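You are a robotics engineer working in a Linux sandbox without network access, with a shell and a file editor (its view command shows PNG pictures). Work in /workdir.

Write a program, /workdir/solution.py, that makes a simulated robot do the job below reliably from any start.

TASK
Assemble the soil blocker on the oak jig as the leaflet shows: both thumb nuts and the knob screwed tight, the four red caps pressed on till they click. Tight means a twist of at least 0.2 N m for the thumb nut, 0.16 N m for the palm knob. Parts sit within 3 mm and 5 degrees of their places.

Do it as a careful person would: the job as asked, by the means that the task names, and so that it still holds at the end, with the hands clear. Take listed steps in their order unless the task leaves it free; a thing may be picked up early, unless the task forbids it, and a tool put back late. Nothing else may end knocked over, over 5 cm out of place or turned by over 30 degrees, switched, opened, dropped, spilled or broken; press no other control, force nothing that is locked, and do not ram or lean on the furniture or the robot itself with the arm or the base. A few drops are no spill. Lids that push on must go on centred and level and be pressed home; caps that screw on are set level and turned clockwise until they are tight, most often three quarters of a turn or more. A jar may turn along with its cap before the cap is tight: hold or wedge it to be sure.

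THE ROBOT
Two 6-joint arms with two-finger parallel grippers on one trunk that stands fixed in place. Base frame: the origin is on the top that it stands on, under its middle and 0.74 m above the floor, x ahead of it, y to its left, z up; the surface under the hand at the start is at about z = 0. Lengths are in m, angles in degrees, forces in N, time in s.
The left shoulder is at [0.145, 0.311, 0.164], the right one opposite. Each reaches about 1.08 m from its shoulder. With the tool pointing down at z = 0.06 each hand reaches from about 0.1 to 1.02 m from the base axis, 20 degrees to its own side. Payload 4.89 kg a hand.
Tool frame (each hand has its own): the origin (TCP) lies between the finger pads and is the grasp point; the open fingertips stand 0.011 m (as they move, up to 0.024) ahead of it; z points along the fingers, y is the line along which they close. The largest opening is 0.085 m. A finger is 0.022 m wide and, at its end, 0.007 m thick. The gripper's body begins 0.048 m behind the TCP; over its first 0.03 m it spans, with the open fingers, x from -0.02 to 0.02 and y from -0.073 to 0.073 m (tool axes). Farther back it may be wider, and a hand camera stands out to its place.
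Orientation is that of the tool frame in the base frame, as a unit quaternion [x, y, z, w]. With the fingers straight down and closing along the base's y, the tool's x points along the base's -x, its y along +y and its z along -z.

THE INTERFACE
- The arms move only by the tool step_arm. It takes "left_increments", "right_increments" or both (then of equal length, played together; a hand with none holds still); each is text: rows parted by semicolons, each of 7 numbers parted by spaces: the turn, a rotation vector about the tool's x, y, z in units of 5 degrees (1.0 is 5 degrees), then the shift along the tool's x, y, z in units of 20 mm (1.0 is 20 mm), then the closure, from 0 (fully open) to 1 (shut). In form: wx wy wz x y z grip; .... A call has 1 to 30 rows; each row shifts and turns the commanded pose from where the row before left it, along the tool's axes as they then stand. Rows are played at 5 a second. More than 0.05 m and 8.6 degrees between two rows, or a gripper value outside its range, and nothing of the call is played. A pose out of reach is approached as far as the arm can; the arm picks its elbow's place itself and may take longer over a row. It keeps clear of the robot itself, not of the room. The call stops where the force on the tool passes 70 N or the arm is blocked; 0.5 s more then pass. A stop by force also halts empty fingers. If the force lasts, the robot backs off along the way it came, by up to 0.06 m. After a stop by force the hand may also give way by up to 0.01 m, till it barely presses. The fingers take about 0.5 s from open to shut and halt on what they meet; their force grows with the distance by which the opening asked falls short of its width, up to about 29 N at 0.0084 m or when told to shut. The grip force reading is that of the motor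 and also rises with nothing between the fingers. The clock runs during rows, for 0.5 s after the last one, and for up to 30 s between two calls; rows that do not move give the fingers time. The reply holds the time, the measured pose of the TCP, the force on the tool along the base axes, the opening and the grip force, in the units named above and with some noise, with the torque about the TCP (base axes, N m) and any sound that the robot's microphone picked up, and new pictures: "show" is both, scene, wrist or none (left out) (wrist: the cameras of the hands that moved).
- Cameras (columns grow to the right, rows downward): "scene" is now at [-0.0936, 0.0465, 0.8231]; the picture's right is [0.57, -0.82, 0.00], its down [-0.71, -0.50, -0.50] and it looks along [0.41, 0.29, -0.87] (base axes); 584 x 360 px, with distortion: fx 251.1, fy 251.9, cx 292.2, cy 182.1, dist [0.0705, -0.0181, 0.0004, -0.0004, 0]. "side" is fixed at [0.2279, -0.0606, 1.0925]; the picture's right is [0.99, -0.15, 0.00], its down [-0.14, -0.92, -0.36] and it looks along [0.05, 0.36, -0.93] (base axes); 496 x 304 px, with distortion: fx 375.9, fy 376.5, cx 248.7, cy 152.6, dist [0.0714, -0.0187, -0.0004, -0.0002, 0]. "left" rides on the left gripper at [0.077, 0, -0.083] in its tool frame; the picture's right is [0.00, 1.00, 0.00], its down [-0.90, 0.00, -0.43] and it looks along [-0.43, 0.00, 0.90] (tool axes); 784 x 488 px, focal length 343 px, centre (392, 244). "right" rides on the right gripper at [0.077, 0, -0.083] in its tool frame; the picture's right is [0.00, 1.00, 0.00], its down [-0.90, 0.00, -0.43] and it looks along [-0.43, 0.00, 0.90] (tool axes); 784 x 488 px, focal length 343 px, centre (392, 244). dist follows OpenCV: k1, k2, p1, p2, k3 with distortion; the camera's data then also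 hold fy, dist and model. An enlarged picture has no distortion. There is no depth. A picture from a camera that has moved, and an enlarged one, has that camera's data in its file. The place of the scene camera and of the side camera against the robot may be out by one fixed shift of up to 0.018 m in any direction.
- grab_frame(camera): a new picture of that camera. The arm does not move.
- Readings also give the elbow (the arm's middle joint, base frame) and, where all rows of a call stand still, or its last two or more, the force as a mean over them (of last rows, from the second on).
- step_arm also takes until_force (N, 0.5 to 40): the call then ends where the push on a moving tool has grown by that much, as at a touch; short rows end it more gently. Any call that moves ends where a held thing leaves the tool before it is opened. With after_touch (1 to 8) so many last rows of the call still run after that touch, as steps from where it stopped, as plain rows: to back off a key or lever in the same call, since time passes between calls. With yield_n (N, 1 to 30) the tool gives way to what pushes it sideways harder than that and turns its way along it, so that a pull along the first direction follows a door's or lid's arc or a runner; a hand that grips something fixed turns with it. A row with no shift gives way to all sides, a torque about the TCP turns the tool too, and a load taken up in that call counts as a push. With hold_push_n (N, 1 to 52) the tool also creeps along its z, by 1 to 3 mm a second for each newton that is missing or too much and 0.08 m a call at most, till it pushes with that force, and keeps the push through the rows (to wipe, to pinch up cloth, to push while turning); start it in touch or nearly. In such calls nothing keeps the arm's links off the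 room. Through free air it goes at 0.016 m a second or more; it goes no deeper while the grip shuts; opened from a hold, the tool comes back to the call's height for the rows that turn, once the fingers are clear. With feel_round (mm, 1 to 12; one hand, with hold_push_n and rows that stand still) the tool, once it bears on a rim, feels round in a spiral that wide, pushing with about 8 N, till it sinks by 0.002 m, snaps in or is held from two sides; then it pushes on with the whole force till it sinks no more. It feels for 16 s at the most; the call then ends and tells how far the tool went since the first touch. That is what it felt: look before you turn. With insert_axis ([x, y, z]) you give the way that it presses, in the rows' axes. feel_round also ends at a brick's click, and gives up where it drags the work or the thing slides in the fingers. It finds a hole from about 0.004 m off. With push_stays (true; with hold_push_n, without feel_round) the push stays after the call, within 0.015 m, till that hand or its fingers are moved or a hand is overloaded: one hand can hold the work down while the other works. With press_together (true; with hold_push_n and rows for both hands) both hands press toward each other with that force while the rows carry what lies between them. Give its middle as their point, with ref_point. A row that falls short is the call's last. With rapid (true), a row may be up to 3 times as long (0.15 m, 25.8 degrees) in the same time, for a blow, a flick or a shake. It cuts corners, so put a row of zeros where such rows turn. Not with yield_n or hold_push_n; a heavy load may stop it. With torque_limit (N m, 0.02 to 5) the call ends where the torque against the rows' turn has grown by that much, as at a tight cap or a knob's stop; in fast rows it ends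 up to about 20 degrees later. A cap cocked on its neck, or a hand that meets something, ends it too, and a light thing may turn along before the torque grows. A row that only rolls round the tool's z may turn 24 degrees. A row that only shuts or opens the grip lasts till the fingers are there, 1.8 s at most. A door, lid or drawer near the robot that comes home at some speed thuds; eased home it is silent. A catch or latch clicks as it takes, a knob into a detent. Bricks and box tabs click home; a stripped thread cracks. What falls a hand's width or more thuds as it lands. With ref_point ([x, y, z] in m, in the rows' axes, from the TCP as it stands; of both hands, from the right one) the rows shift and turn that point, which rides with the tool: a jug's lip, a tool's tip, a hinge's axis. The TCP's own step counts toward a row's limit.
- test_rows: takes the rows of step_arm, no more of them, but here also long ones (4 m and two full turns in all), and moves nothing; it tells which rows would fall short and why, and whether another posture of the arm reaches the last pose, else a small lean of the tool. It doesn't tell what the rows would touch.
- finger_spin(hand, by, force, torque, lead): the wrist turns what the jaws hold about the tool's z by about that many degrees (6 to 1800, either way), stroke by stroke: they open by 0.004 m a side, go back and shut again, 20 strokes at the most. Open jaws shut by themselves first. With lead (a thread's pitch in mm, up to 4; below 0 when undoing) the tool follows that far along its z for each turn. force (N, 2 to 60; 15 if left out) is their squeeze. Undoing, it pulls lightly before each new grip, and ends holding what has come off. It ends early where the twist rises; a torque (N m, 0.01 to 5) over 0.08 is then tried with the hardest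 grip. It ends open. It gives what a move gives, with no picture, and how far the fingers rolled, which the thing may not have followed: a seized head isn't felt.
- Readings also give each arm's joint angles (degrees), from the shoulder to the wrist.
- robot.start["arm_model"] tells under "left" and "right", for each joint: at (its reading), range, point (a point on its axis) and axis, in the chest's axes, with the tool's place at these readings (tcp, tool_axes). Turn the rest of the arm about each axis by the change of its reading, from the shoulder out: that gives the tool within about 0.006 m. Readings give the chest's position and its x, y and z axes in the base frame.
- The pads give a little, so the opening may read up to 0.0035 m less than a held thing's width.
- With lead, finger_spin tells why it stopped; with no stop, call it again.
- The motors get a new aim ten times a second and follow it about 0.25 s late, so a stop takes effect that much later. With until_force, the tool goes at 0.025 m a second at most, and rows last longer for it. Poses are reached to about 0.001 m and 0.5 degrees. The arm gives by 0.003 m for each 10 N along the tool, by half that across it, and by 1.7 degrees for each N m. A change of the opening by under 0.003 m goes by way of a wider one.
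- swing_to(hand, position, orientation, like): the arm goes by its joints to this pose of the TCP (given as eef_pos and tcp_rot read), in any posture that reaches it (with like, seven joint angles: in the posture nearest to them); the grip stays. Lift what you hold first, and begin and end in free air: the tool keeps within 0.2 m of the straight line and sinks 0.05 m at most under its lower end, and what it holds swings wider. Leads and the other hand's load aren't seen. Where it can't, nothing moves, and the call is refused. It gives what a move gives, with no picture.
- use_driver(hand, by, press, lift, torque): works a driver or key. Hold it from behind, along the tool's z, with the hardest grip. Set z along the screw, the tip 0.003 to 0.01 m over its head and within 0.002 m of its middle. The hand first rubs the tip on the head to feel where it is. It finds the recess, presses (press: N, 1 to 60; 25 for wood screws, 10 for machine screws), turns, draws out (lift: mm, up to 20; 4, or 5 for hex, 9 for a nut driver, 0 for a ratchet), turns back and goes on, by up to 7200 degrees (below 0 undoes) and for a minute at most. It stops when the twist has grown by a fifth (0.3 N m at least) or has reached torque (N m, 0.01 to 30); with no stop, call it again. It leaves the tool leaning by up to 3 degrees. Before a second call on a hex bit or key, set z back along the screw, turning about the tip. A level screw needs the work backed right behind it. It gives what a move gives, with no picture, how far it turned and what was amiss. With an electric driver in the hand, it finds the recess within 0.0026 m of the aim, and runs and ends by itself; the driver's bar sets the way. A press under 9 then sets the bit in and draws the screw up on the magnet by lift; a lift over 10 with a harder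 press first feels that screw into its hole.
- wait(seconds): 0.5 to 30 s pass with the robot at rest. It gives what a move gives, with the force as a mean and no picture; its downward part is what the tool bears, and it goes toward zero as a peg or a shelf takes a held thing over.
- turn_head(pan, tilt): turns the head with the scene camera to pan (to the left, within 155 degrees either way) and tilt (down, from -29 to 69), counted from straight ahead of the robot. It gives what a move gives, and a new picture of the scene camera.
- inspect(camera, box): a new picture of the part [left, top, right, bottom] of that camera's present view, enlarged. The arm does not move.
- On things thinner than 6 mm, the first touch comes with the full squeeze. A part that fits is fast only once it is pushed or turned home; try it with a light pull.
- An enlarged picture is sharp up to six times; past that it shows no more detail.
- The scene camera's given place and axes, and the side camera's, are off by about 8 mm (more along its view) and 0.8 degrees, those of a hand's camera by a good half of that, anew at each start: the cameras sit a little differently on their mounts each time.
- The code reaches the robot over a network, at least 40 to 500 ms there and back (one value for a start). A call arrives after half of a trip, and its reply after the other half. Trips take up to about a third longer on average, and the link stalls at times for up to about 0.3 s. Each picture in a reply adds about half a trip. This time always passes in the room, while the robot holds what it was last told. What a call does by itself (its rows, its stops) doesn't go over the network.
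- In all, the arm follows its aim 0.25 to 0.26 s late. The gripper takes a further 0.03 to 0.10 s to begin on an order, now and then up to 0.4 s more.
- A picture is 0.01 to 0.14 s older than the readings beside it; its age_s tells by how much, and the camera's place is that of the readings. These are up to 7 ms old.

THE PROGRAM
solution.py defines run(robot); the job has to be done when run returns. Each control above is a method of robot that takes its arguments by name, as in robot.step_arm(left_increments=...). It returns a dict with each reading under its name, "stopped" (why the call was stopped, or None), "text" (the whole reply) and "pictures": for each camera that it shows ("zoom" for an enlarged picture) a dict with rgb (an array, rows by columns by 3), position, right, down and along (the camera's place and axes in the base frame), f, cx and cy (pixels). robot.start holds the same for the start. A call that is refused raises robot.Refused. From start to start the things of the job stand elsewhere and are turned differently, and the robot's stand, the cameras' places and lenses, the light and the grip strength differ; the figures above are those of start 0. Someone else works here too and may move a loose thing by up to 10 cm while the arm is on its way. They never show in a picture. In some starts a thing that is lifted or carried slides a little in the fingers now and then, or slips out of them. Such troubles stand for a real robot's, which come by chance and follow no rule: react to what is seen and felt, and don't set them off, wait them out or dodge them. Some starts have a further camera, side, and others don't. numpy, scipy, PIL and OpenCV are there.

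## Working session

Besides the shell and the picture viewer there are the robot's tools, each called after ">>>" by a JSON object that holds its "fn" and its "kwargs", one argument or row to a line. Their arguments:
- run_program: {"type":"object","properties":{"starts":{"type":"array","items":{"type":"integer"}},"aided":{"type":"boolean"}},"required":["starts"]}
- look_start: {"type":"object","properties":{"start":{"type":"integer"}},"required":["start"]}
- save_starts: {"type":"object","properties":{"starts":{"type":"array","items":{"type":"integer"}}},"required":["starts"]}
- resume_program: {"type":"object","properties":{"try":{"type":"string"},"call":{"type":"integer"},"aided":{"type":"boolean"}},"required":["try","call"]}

Start 0 reads:
time: 0.0
left_eef_pos: [0.4172, 0.5285, 0.331]
left_tcp_rot: [0.0, 1.0, 0.0, 0.0]
left_contact_force: [-0.1, 0.6, 1.0]
left_moment: [0.01, 0.02, -0.02]
left_width: 0.085
left_grasp_force: 0.1
left_joint angles: [-37.9, -19.7, 0.0, 108.4, 88.7, 90.0, -37.9]
left_elbow: [-0.0498, 0.3233, 0.5656]
right_eef_pos: [0.3866, 0.0383, 0.3205]
right_tcp_rot: [0.0, 1.0, 0.0, 0.0]
right_contact_force: [0.3, 0.4, 0.4]
right_moment: [0.0, 0.02, -0.02]
right_width: 0.0854
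right_grasp_force: 0.2
right_joint angles: [40.7, 7.5, 0.0, 85.9, 93.3, 90.0, 40.7]
right_elbow: [0.0953, -0.3759, 0.5839]
chest position: [-0.0, -0.0001, 0.164]
chest axes: [[1.0, 0.0, 0.0], [0.0, 1.0, 0.0], [0.0, 0.0, 1.0]]
head pan, tilt: [35.0, 59.9]
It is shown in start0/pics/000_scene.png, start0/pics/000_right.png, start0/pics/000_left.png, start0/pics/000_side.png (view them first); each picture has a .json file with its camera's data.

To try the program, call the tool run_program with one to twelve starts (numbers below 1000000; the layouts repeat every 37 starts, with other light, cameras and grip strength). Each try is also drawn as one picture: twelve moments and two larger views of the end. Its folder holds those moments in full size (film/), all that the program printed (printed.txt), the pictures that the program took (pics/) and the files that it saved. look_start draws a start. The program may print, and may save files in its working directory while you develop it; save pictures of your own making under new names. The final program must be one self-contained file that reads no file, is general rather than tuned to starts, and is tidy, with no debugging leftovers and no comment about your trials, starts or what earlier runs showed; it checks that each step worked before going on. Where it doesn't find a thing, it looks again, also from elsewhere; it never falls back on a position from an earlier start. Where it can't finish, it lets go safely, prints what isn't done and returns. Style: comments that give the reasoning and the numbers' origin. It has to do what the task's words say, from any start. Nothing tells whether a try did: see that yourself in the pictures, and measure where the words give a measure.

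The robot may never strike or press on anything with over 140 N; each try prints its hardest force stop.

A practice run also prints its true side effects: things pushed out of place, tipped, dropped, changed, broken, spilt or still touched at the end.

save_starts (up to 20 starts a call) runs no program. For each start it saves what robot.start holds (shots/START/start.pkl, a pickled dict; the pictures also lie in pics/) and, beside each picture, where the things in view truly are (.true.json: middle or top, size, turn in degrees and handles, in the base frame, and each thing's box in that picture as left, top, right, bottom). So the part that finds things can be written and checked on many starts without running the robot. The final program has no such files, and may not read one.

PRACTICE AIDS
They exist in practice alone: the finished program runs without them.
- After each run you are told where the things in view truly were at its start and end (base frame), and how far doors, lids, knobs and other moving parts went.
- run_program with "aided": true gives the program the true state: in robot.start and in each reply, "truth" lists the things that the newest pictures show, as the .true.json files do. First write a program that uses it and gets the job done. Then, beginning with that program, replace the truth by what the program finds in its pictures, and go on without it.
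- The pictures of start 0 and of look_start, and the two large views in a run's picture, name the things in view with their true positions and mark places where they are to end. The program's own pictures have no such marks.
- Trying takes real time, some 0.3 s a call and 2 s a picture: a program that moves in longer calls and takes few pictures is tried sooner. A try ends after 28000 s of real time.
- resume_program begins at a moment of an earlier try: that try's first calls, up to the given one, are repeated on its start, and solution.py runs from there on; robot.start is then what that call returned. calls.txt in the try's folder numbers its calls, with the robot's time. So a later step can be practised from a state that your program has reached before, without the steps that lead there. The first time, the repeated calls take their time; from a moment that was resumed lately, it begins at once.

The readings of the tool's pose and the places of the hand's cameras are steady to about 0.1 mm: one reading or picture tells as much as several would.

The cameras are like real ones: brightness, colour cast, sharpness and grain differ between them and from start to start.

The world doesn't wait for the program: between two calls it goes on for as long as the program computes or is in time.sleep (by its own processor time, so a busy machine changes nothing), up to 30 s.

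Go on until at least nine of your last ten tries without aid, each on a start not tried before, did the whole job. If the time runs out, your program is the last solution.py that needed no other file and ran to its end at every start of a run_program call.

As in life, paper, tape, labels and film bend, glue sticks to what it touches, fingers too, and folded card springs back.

```bash
cd /workdir; ls -laR . | head -60; nproc; free -g; python3 -c "import cv2, scipy, numpy; print(cv2.__version__, scipy.__version__, numpy.__version__)"; pip list 2>/dev/null
```

```text
.:
total 16
drwxr-xr-x  4 agent agent 4096 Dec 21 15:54 .
drwxr-xr-x 22 root  root  4096 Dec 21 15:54 ..
drwxr-xr-x  2 agent agent 4096 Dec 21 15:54 pics
drwxr-xr-x  3 agent agent 4096 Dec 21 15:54 start0

./pics:
total 8
drwxr-xr-x 2 agent agent 4096 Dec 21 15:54 .
drwxr-xr-x 4 agent agent 4096 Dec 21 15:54 ..

./start0:
total 12
drwxr-xr-x 3 agent agent 4096 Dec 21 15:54 .
drwxr-xr-x 4 agent agent 4096 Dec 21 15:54 ..
drwxr-xr-x 2 agent agent 4096 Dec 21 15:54 pics

./start0/pics:
total 1464
drwxr-xr-x 2 agent agent   4096 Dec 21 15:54 .
drwxr-xr-x 3 agent agent   4096 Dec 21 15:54 ..
-rw-r--r-- 1 agent agent    195 Jan  1  1970 000_left.json
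-rw-r--r-- 1 agent agent 462367 Jan  1  1970 000_left.png
-rw-r--r-- 1 agent agent    196 Jan  1  1970 000_right.json
-rw-r--r-- 1 agent agent 462872 Jan  1  1970 000_right.png
-rw-r--r-- 1 agent agent    278 Jan  1  1970 000_scene.json
-rw-r--r-- 1 agent agent 296676 Jan  1  1970 000_scene.png
-rw-r--r-- 1 agent agent    279 Jan  1  1970 000_side.json
-rw-r--r-- 1 agent agent 245130 Jan  1  1970 000_side.png
2
               total        used        free      shared  buff/cache   available
Mem:               3           0           3           0           0           3
Swap:              0           0           0
4.12.0 1.16.1 2.3.5
```

View /workdir/start0/pics/000_scene.png

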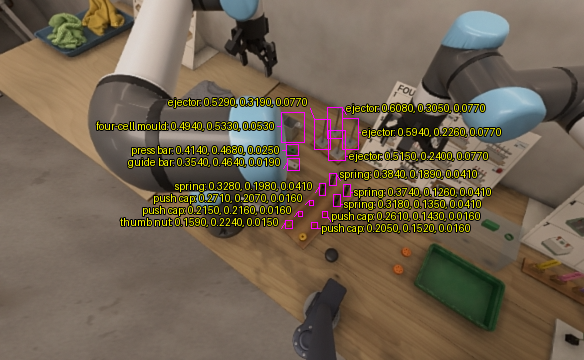

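View /workdir/start0/pics/000_right.png

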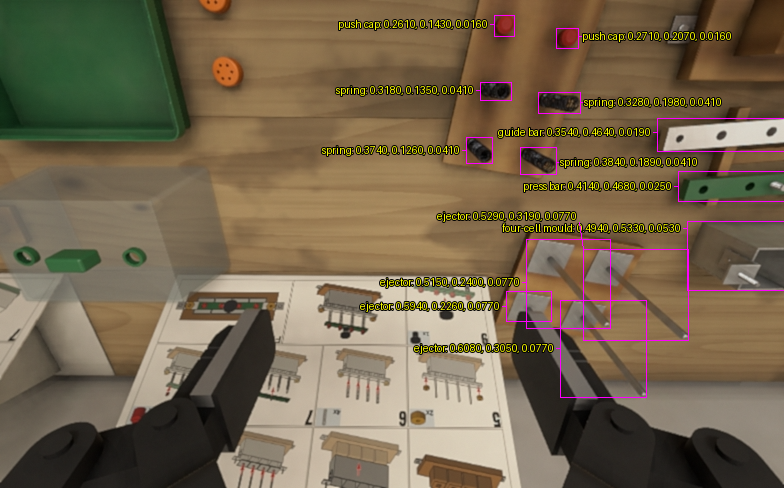

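View /workdir/start0/pics/000_left.png

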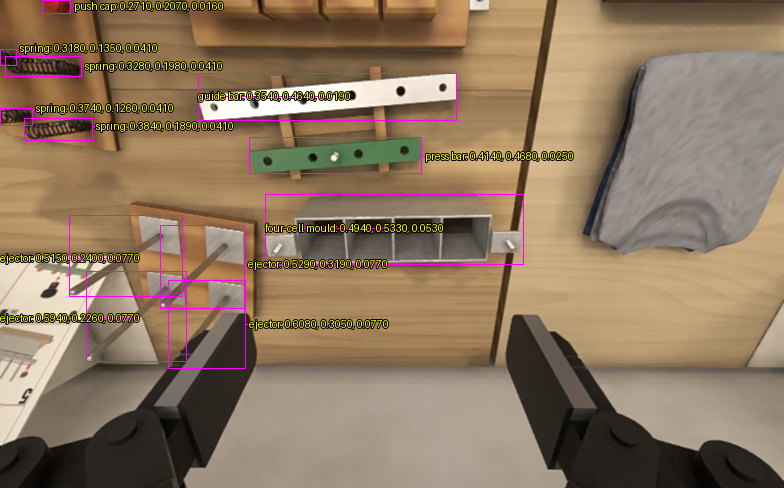

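View /workdir/start0/pics/000_side.png

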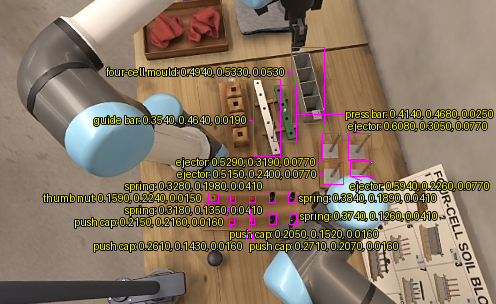

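>>> {"fn": "save_starts", "kwargs": {
  "starts": [0,1,2,3,4,5,6,7,8,9,10,11,12,13,14,15,16,17,18,19]
}}

```text
shots/0: start.pkl, pics/000_scene.true.json, pics/000_right.true.json, pics/000_left.true.json, pics/000_side.true.json
shots/1: start.pkl, pics/000_scene.true.json, pics/000_right.true.json, pics/000_left.true.json, pics/000_side.true.json
shots/2: start.pkl, pics/000_scene.true.json, pics/000_right.true.json, pics/000_left.true.json, pics/000_side.true.json
shots/3: start.pkl, pics/000_scene.true.json, pics/000_right.true.json, pics/000_left.true.json, pics/000_side.true.json
shots/4: start.pkl, pics/000_scene.true.json, pics/000_right.true.json, pics/000_left.true.json, pics/000_side.true.json
shots/5: start.pkl, pics/000_scene.true.json, pics/000_right.true.json, pics/000_left.true.json, pics/000_side.true.json
shots/6: start.pkl, pics/000_scene.true.json, pics/000_right.true.json, pics/000_left.true.json, pics/000_side.true.json
shots/7: start.pkl, pics/000_scene.true.json, pics/000_right.true.json, pics/000_left.true.json, pics/000_side.true.json
shots/8: start.pkl, pics/000_scene.true.json, pics/000_right.true.json, pics/000_left.true.json, pics/000_side.true.json
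shots/9: start.pkl, pics/000_scene.true.json, pics/000_right.true.json, pics/000_left.true.json, pics/000_side.true.json
shots/10: start.pkl, pics/000_scene.true.json, pics/000_right.true.json, pics/000_left.true.json, pics/000_side.true.json
shots/11: start.pkl, pics/000_scene.true.json, pics/000_right.true.json, pics/000_left.true.json, pics/000_side.true.json
shots/12: start.pkl, pics/000_scene.true.json, pics/000_right.true.json, pics/000_left.true.json, pics/000_side.true.json
shots/13: start.pkl, pics/000_scene.true.json, pics/000_right.true.json, pics/000_left.true.json, pics/000_side.true.json
shots/14: start.pkl, pics/000_scene.true.json, pics/000_right.true.json, pics/000_left.true.json, pics/000_side.true.json
shots/15: start.pkl, pics/000_scene.true.json, pics/000_right.true.json, pics/000_left.true.json, pics/000_side.true.json
shots/16: start.pkl, pics/000_scene.true.json, pics/000_right.true.json, pics/000_left.true.json, pics/000_side.true.json
shots/17: start.pkl, pics/000_scene.true.json, pics/000_right.true.json, pics/000_left.true.json, pics/000_side.true.json
shots/18: start.pkl, pics/000_scene.true.json, pics/000_right.true.json, pics/000_left.true.json, pics/000_side.true.json
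shots/19: start.pkl, pics/000_scene.true.json, pics/000_right.true.json, pics/000_left.true.json, pics/000_side.true.json
```

```bash
cd /workdir; cat start0/pics/*.json; ls shots | head -30; ls -R shots/0
```

```text
{"position": [0.3402, 0.528, 0.4148], "right": [0.0007, 1.0, 0.0002], "down": [0.9024, -0.0006, 0.4309], "along": [0.4309, -0.0001, -0.9024], "f": 342.8, "cx": 392.0, "cy": 244.0, "age_s": 0.021}{"position": [0.3103, 0.038, 0.4045], "right": [0.0006, 1.0, -0.0001], "down": [0.9025, -0.0006, 0.4306], "along": [0.4306, -0.0003, -0.9025], "f": 342.8, "cx": 392.0, "cy": 244.0, "age_s": 0.027}{"position": [-0.0936, 0.0465, 0.8231], "right": [0.5732, -0.8194, 0.0], "down": [-0.7088, -0.4959, -0.5017], "along": [0.4111, 0.2876, -0.8651], "f": 251.1, "cx": 292.2, "cy": 182.1, "fy": 251.9, "dist": [0.0705, -0.0181, 0.0004, -0.0004, 0], "model": "radial", "age_s": 0.034}{"position": [0.2279, -0.0606, 1.0925], "right": [0.9894, -0.1455, 0.0], "down": [-0.1355, -0.9212, -0.3647], "along": [0.0531, 0.3608, -0.9311], "f": 375.9, "cx": 248.7, "cy": 152.6, "fy": 376.5, "dist": [0.0714, -0.0187, -0.0004, -0.0002, 0], "model": "radial", "age_s": 0.127}0
1
10
11
12
13
14
15
16
17
18
19
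2
3
4
5
6
7
8
9
shots/0:
pics
start.pkl

shots/0/pics:
000_left.json
000_left.png
000_left.true.json
000_right.json
000_right.png
000_right.true.json
000_scene.json
000_scene.png
000_scene.true.json
000_side.json
000_side.png
000_side.true.json
```

```bash
cd /workdir; for f in shots/0/pics/*.true.json; do echo $f; cat $f; echo; done; python3 -c "
import pickle
d=pickle.load(open('shots/0/start.pkl','rb'))
for k,v in d.items():
    if k!='pictures': print(k, repr(v))
print({k:list(v.keys()) for k,v in d['pictures'].items()})
"
```

```text
shots/0/pics/000_left.true.json
{"time_s": 0.0, "things": [{"name": "four-cell mould", "centre": [0.494, 0.533, 0.053], "size": [0.268, 0.054, 0.105], "yaw": -89.0, "tilt": 0, "foot_top_z": [0.0, 0.105], "box": [265, 194, 523, 264]}, {"name": "guide bar", "centre": [0.354, 0.464, 0.019], "size": [0.268, 0.024, 0.01], "yaw": -85.0, "tilt": 0, "foot_top_z": [0.014, 0.024], "box": [198, 73, 456, 120]}, {"name": "press bar", "centre": [0.414, 0.468, 0.025], "size": [0.19, 0.024, 0.022], "yaw": -85.0, "tilt": 0, "foot_top_z": [0.014, 0.036], "box": [249, 137, 421, 173]}, {"name": "ejector", "centre": [0.529, 0.319, 0.077], "size": [0.047, 0.047, 0.142], "yaw": -100.0, "tilt": 0, "foot_top_z": [0.006, 0.148], "box": [160, 225, 244, 308]}, {"name": "spring", "centre": [0.328, 0.198, 0.041], "size": [0.015, 0.015, 0.065], "yaw": 81.0, "tilt": 0, "foot_top_z": [0.008, 0.073], "box": [5, 56, 81, 76]}, {"name": "ejector", "centre": [0.608, 0.305, 0.077], "size": [0.047, 0.047, 0.142], "yaw": -100.0, "tilt": 0, "foot_top_z": [0.006, 0.148], "box": [168, 280, 245, 368]}, {"name": "spring", "centre": [0.318, 0.135, 0.041], "size": [0.015, 0.015, 0.065], "yaw": 81.0, "tilt": 0, "foot_top_z": [0.008, 0.073], "box": [0, 49, 16, 65]}, {"name": "ejector",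 "centre": [0.515, 0.24, 0.077], "size": [0.047, 0.047, 0.142], "yaw": -100.0, "tilt": 0, "foot_top_z": [0.006, 0.148], "box": [69, 215, 182, 296]}, {"name": "spring", "centre": [0.384, 0.189, 0.041], "size": [0.015, 0.015, 0.065], "yaw": 81.0, "tilt": 0, "foot_top_z": [0.008, 0.073], "box": [24, 118, 92, 140]}, {"name": "ejector", "centre": [0.594, 0.226, 0.077], "size": [0.047, 0.047, 0.142], "yaw": -100.0, "tilt": 0, "foot_top_z": [0.006, 0.148], "box": [86, 271, 186, 361]}, {"name": "spring", "centre": [0.374, 0.126, 0.041], "size": [0.015, 0.015, 0.065], "yaw": 81.0, "tilt": 0, "foot_top_z": [0.008, 0.073], "box": [0, 108, 32, 125]}, {"name": "push cap", "centre": [0.215, 0.216, 0.016], "size": [0.016, 0.016, 0.015], "yaw": 81.0, "tilt": 0, "foot_top_z": [0.008, 0.023]}, {"name": "push cap", "centre": [0.205, 0.152, 0.016], "size": [0.016, 0.016, 0.015], "yaw": 81.0, "tilt": 0, "foot_top_z": [0.008, 0.023]}, {"name": "push cap", "centre": [0.271, 0.207, 0.016], "size": [0.016, 0.016, 0.015], "yaw": 81.0, "tilt": 0, "foot_top_z": [0.008, 0.023], "box": [42, 0, 70, 13]}, {"name": "push cap", "centre": [0.261, 0.143, 0.016], "size": [0.016, 0.016, 0.015], "yaw": 81.0, "tilt": 0, "foot_top_z": [0.008, 0.023]}, {"name": "thumb nut", "centre": [0.159, 0.224, 0.015], "size": [0.026, 0.026, 0.014], "yaw": 81.0, "tilt": 0, "foot_top_z": [0.008, 0.022]}]}
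shots/0/pics/000_right.true.json
{"time_s": 0.0, "things": [{"name": "four-cell mould", "centre": [0.494, 0.533, 0.053], "size": [0.268, 0.054, 0.105], "yaw": -89.0, "tilt": 0, "foot_top_z": [0.0, 0.105], "box": [687, 221, 784, 290]}, {"name": "guide bar", "centre": [0.354, 0.464, 0.019], "size": [0.268, 0.024, 0.01], "yaw": -85.0, "tilt": 0, "foot_top_z": [0.014, 0.024], "box": [657, 118, 784, 151]}, {"name": "press bar", "centre": [0.414, 0.468, 0.025], "size": [0.19, 0.024, 0.022], "yaw": -85.0, "tilt": 0, "foot_top_z": [0.014, 0.036], "box": [678, 171, 784, 201]}, {"name": "ejector", "centre": [0.529, 0.319, 0.077], "size": [0.047, 0.047, 0.142], "yaw": -100.0, "tilt": 0, "foot_top_z": [0.006, 0.148], "box": [583, 249, 688, 340]}, {"name": "spring", "centre": [0.328, 0.198, 0.041], "size": [0.015, 0.015, 0.065], "yaw": 81.0, "tilt": 0, "foot_top_z": [0.008, 0.073], "box": [538, 92, 580, 113]}, {"name": "ejector", "centre": [0.608, 0.305, 0.077], "size": [0.047, 0.047, 0.142], "yaw": -100.0, "tilt": 0, "foot_top_z": [0.006, 0.148], "box": [560, 300, 646, 397]}, {"name": "spring", "centre": [0.318, 0.135, 0.041], "size": [0.015, 0.015, 0.065], "yaw": 81.0, "tilt": 0, "foot_top_z": [0.008, 0.073], "box": [480, 82, 511, 100]}, {"name": "ejector", "centre": [0.515, 0.24, 0.077], "size": [0.047, 0.047, 0.142], "yaw": -100.0, "tilt": 0, "foot_top_z": [0.006, 0.148], "box": [526, 239, 610, 328]}, {"name": "spring", "centre": [0.384, 0.189, 0.041], "size": [0.015, 0.015, 0.065], "yaw": 81.0, "tilt": 0, "foot_top_z": [0.008, 0.073], "box": [520, 147, 556, 174]}, {"name": "ejector", "centre": [0.594, 0.226, 0.077], "size": [0.047, 0.047, 0.142], "yaw": -100.0, "tilt": 0, "foot_top_z": [0.006, 0.148], "box": [506, 291, 551, 321]}, {"name": "spring", "centre": [0.374, 0.126, 0.041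], "size": [0.015, 0.015, 0.065], "yaw": 81.0, "tilt": 0, "foot_top_z": [0.008, 0.073], "box": [466, 137, 492, 163]}, {"name": "push cap", "centre": [0.215, 0.216, 0.016], "size": [0.016, 0.016, 0.015], "yaw": 81.0, "tilt": 0, "foot_top_z": [0.008, 0.023]}, {"name": "push cap", "centre": [0.205, 0.152, 0.016], "size": [0.016, 0.016, 0.015], "yaw": 81.0, "tilt": 0, "foot_top_z": [0.008, 0.023]}, {"name": "push cap", "centre": [0.271, 0.207, 0.016], "size": [0.016, 0.016, 0.015], "yaw": 81.0, "tilt": 0, "foot_top_z": [0.008, 0.023], "box": [556, 28, 578, 48]}, {"name": "push cap", "centre": [0.261, 0.143, 0.016], "size": [0.016, 0.016, 0.015], "yaw": 81.0, "tilt": 0, "foot_top_z": [0.008, 0.023], "box": [494, 15, 514, 36]}, {"name": "thumb nut", "centre": [0.159, 0.224, 0.015], "size": [0.026, 0.026, 0.014], "yaw": 81.0, "tilt": 0, "foot_top_z": [0.008, 0.022]}]}
shots/0/pics/000_scene.true.json
{"time_s": 0.0, "things": [{"name": "four-cell mould", "centre": [0.494, 0.533, 0.053], "size": [0.268, 0.054, 0.105], "yaw": -89.0, "tilt": 0, "foot_top_z": [0.0, 0.105], "box": [281, 112, 304, 142]}, {"name": "guide bar", "centre": [0.354, 0.464, 0.019], "size": [0.268, 0.024, 0.01], "yaw": -85.0, "tilt": 0, "foot_top_z": [0.014, 0.024], "box": [287, 158, 299, 170]}, {"name": "press bar", "centre": [0.414, 0.468, 0.025], "size": [0.19, 0.024, 0.022], "yaw": -85.0, "tilt": 0, "foot_top_z": [0.014, 0.036], "box": [286, 144, 298, 155]}, {"name": "ejector", "centre": [0.529, 0.319, 0.077], "size": [0.047, 0.047, 0.142], "yaw": -100.0, "tilt": 0, "foot_top_z": [0.006, 0.148], "box": [314, 119, 330, 149]}, {"name": "spring", "centre": [0.328, 0.198, 0.041], "size": [0.015, 0.015, 0.065], "yaw": 81.0, "tilt": 0, "foot_top_z": [0.008, 0.073], "box": [319, 183, 325, 195]}, {"name": "ejector",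 "centre": [0.608, 0.305, 0.077], "size": [0.047, 0.047, 0.142], "yaw": -100.0, "tilt": 0, "foot_top_z": [0.006, 0.148], "box": [327, 107, 342, 138]}, {"name": "spring", "centre": [0.318, 0.135, 0.041], "size": [0.015, 0.015, 0.065], "yaw": 81.0, "tilt": 0, "foot_top_z": [0.008, 0.073], "box": [333, 194, 340, 206]}, {"name": "ejector", "centre": [0.515, 0.24, 0.077], "size": [0.047, 0.047, 0.142], "yaw": -100.0, "tilt": 0, "foot_top_z": [0.006, 0.148], "box": [328, 130, 345, 160]}, {"name": "spring", "centre": [0.384, 0.189, 0.041], "size": [0.015, 0.015, 0.065], "yaw": 81.0, "tilt": 0, "foot_top_z": [0.008, 0.073], "box": [329, 173, 336, 185]}, {"name": "ejector", "centre": [0.594, 0.226, 0.077], "size": [0.047, 0.047, 0.142], "yaw": -100.0, "tilt": 0, "foot_top_z": [0.006, 0.148], "box": [342, 118, 358, 149]}, {"name": "spring", "centre": [0.374, 0.126, 0.041], "size": [0.015, 0.015, 0.065], "yaw": 81.0, "tilt": 0, "foot_top_z": [0.008, 0.073], "box": [343, 184, 350, 196]}, {"name": "push cap", "centre": [0.215, 0.216, 0.016], "size": [0.016, 0.016, 0.015], "yaw": 81.0, "tilt": 0, "foot_top_z": [0.008, 0.023], "box": [298, 211, 302, 216]}, {"name": "push cap", "centre": [0.205, 0.152, 0.016], "size": [0.016, 0.016, 0.015], "yaw": 81.0, "tilt": 0, "foot_top_z": [0.008, 0.023], "box": [311, 222, 317, 228]}, {"name": "push cap", "centre": [0.271, 0.207, 0.016], "size": [0.016, 0.016, 0.015], "yaw": 81.0, "tilt": 0, "foot_top_z": [0.008, 0.023], "box": [309, 200, 313, 205]}, {"name": "push cap", "centre": [0.261, 0.143, 0.016], "size": [0.016, 0.016, 0.015], "yaw": 81.0, "tilt": 0, "foot_top_z": [0.008, 0.023], "box": [322, 211, 327, 217]}, {"name": "thumb nut", "centre": [0.159, 0.224, 0.015], "size": [0.026, 0.026, 0.014], "yaw": 81.0, "tilt": 0, "foot_top_z": [0.008, 0.022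], "box": [285, 220, 292, 228]}]}
shots/0/pics/000_side.true.json
{"time_s": 0.0, "things": [{"name": "four-cell mould", "centre": [0.494, 0.533, 0.053], "size": [0.268, 0.054, 0.105], "yaw": -89.0, "tilt": 0, "foot_top_z": [0.0, 0.105], "box": [291, 47, 324, 123]}, {"name": "guide bar", "centre": [0.354, 0.464, 0.019], "size": [0.268, 0.024, 0.01], "yaw": -85.0, "tilt": 0, "foot_top_z": [0.014, 0.024], "box": [253, 79, 280, 156]}, {"name": "press bar", "centre": [0.414, 0.468, 0.025], "size": [0.19, 0.024, 0.022], "yaw": -85.0, "tilt": 0, "foot_top_z": [0.014, 0.036], "box": [273, 85, 296, 141]}, {"name": "ejector", "centre": [0.529, 0.319, 0.077], "size": [0.047, 0.047, 0.142], "yaw": -100.0, "tilt": 0, "foot_top_z": [0.006, 0.148], "box": [322, 133, 341, 159]}, {"name": "spring", "centre": [0.328, 0.198, 0.041], "size": [0.015, 0.015, 0.065], "yaw": 81.0, "tilt": 0, "foot_top_z": [0.008, 0.073], "box": [269, 191, 275, 202]}, {"name": "ejector", "centre": [0.608, 0.305, 0.077], "size": [0.047, 0.047, 0.142], "yaw": -100.0, "tilt": 0, "foot_top_z": [0.006, 0.148], "box": [348, 133, 371, 160]}, {"name": "spring", "centre": [0.318, 0.135, 0.041], "size": [0.015, 0.015, 0.065], "yaw": 81.0, "tilt": 0, "foot_top_z": [0.008, 0.073], "box": [269, 214, 276, 224]}, {"name": "ejector", "centre": [0.515, 0.24, 0.077], "size": [0.047, 0.047, 0.142], "yaw": -100.0, "tilt": 0, "foot_top_z": [0.006, 0.148], "box": [323, 161, 343, 184]}, {"name": "spring", "centre": [0.384, 0.189, 0.041], "size": [0.015, 0.015, 0.065], "yaw": 81.0, "tilt": 0, "foot_top_z": [0.008, 0.073], "box": [288, 191, 295, 202]}, {"name": "ejector", "centre": [0.594, 0.226, 0.077], "size": [0.047, 0.047, 0.142], "yaw": -100.0, "tilt": 0, "foot_top_z": [0.006, 0.148], "box": [350, 161, 373, 176]}, {"name": "spring",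 "centre": [0.374, 0.126, 0.041], "size": [0.015, 0.015, 0.065], "yaw": 81.0, "tilt": 0, "foot_top_z": [0.008, 0.073], "box": [289, 214, 296, 224]}, {"name": "push cap", "centre": [0.215, 0.216, 0.016], "size": [0.016, 0.016, 0.015], "yaw": 81.0, "tilt": 0, "foot_top_z": [0.008, 0.023], "box": [230, 195, 235, 202]}, {"name": "push cap", "centre": [0.205, 0.152, 0.016], "size": [0.016, 0.016, 0.015], "yaw": 81.0, "tilt": 0, "foot_top_z": [0.008, 0.023], "box": [229, 217, 234, 224]}, {"name": "push cap", "centre": [0.271, 0.207, 0.016], "size": [0.016, 0.016, 0.015], "yaw": 81.0, "tilt": 0, "foot_top_z": [0.008, 0.023], "box": [249, 195, 255, 202]}, {"name": "push cap", "centre": [0.261, 0.143, 0.016], "size": [0.016, 0.016, 0.015], "yaw": 81.0, "tilt": 0, "foot_top_z": [0.008, 0.023], "box": [249, 217, 254, 224]}, {"name": "thumb nut", "centre": [0.159, 0.224, 0.015], "size": [0.026, 0.026, 0.014], "yaw": 81.0, "tilt": 0, "foot_top_z": [0.008, 0.022], "box": [208, 193, 218, 202]}]}
stopped None
text 'time: 0.0\nleft_eef_pos: [0.4172, 0.5285, 0.331]\nleft_tcp_rot: [0.0, 1.0, 0.0, 0.0]\nleft_contact_force: [-0.1, 0.6, 1.0]\nleft_moment: [0.01, 0.02, -0.02]\nleft_width: 0.085\nleft_grasp_force: 0.1\nleft_joint angles: [-37.9, -19.7, 0.0, 108.4, 88.7, 90.0, -37.9]\nleft_elbow: [-0.0498, 0.3233, 0.5656]\nright_eef_pos: [0.3866, 0.0383, 0.3205]\nright_tcp_rot: [0.0, 1.0, 0.0, 0.0]\nright_contact_force: [0.3, 0.4, 0.4]\nright_moment: [0.0, 0.02, -0.02]\nright_width: 0.0854\nright_grasp_force: 0.2\nright_joint angles: [40.7, 7.5, 0.0, 85.9, 93.3, 90.0, 40.7]\nright_elbow: [0.0953, -0.3759, 0.5839]\nchest position: [-0.0, -0.0001, 0.164]\nchest axes: [[1.0, 0.0, 0.0], [0.0, 1.0, 0.0], [0.0, 0.0, 1.0]]\nhead pan, tilt: [35.0, 59.9]'
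time 0.0
left_eef_pos [0.4172, 0.5285, 0.331]
left_tcp_rot [0.0, 1.0, 0.0, 0.0]
left_contact_force [-0.1, 0.6, 1.0]
left_moment [0.01, 0.02, -0.02]
left_width 0.085
left_grasp_force 0.1
left_joint angles [-37.9, -19.7, 0.0, 108.4, 88.7, 90.0, -37.9]
left_elbow [-0.0498, 0.3233, 0.5656]
right_eef_pos [0.3866, 0.0383, 0.3205]
right_tcp_rot [0.0, 1.0, 0.0, 0.0]
right_contact_force [0.3, 0.4, 0.4]
right_moment [0.0, 0.02, -0.02]
right_width 0.0854
right_grasp_force 0.2
right_joint angles [40.7, 7.5, 0.0, 85.9, 93.3, 90.0, 40.7]
right_elbow [0.0953, -0.3759, 0.5839]
chest position [-0.0, -0.0001, 0.164]
chest axes [[1.0, 0.0, 0.0], [0.0, 1.0, 0.0], [0.0, 0.0, 1.0]]
head pan, tilt [35.0, 59.9]
arm_model {'left': {'at': [-37.94, -19.72, 0.0, 108.4, 88.69, 89.99, -37.94], 'range': [[-170.0, 170.0], [-95.0, 112.0], [0.0, 0.0], [2.0, 164.0], [-66.0, 273.0], [-170.0, 170.0], [-175.0, 175.0]], 'point': [[0.06, 0.42, 0.0], [0.1449, 0.3112, 0.0], [0.1449, 0.3112, 0.0], [-0.0488, 0.3263, 0.4001], [0.2603, 0.5673, 0.4091], [0.3384, 0.4671, 0.4091], [0.4172, 0.5286, 0.3091]], 'axis': [[0.0, 0.0, -1.0], [-0.6149, 0.7886, 0.0], [0.0, 0.0, 0.0], [-0.6149, 0.7886, 0.0], [0.6149, -0.7886, 0.0], [0.7886, 0.6149, 0.0], [-0.0001, 0.0001, 1.0]], 'slides': [False, False, False, False, False, False, False], 'tcp': [0.4172, 0.5286, 0.1671], 'tool_axes': [[-1.0, 0.0, -0.0001], [0.0, 1.0, -0.0001], [0.0001, -0.0001, -1.0]]}, 'right': {'at': [40.75, 7.47, 0.0, 85.86, 93.32, 90.0, 40.75], 'range': [[-170.0, 170.0], [-95.0, 112.0], [0.0, 0.0], [2.0, 164.0], [-66.0, 273.0], [-170.0, 170.0], [-175.0, 175.0]], 'point': [[0.06, -0.42, 0.0], [-0.0301, -0.3155, 0.0], [-0.0301, -0.3155, 0.0], [0.0973, -0.3786, 0.4214], [0.3937, -0.1232, 0.3987], [0.3108, -0.027, 0.3987], [0.3866, 0.0383, 0.2986]], 'axis': [[0.0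, 0.0, 1.0], [-0.6528, 0.7576, 0.0], [0.0, 0.0, 0.0], [-0.6528, 0.7576, 0.0], [0.6528, -0.7576, 0.0], [-0.7576, -0.6528, 0.0001], [-0.0001, -0.0001, -1.0]], 'slides': [False, False, False, False, False, False, False], 'tcp': [0.3866, 0.0383, 0.1566], 'tool_axes': [[-1.0, 0.0, 0.0001], [0.0, 1.0, -0.0001], [-0.0001, -0.0001, -1.0]]}}
{'scene': ['position', 'right', 'down', 'along', 'f', 'cx', 'cy', 'fy', 'dist', 'model', 'age_s', 'rgb'], 'right': ['position', 'right', 'down', 'along', 'f', 'cx', 'cy', 'age_s', 'rgb'], 'left': ['position', 'right', 'down', 'along', 'f', 'cx', 'cy', 'age_s', 'rgb'], 'side': ['position', 'right', 'down', 'along', 'f', 'cx', 'cy', 'fy', 'dist', 'model', 'age_s', 'rgb']}
```

```bash
cd /workdir; mkdir -p v; cat > montage.py <<'E'
import sys,cv2,numpy as np
def montage(files,out,cols,w=None):
    ims=[cv2.imread(f) for f in files]
    ims=[i for i in ims if i is not None]
    if w: ims=[cv2.resize(i,(w,int(i.shape[0]*w/i.shape[1])),interpolation=cv2.INTER_AREA if w<i.shape[1] else cv2.INTER_CUBIC) for i in ims]
    H=max(i.shape[0] for i in ims);W=max(i.shape[1] for i in ims)
    rows=(len(ims)+cols-1)//cols
    M=np.zeros((rows*H,cols*W,3),np.uint8)
    for k,i in enumerate(ims):
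        r,c=divmod(k,cols);M[r*H:r*H+i.shape[0],c*W:c*W+i.shape[1]]=i
    cv2.imwrite(out,M)
if __name__=='__main__':
    montage(sys.argv[4:],sys.argv[1],int(sys.argv[2]),int(sys.argv[3]) or None)
E
python3 montage.py v/m1.png 3 0 shots/{0,1,2,3,4,5,6,7,8,9,10,11}/pics/000_scene.png
python3 montage.py v/m2.png 3 0 shots/{0,1,2,3,4,5,6,7,8,9,10,11}/pics/000_side.png
python3 montage.py v/m3.png 2 0 shots/{0,1,2}/pics/000_{right,left}.png
```

```text
(no output)
```

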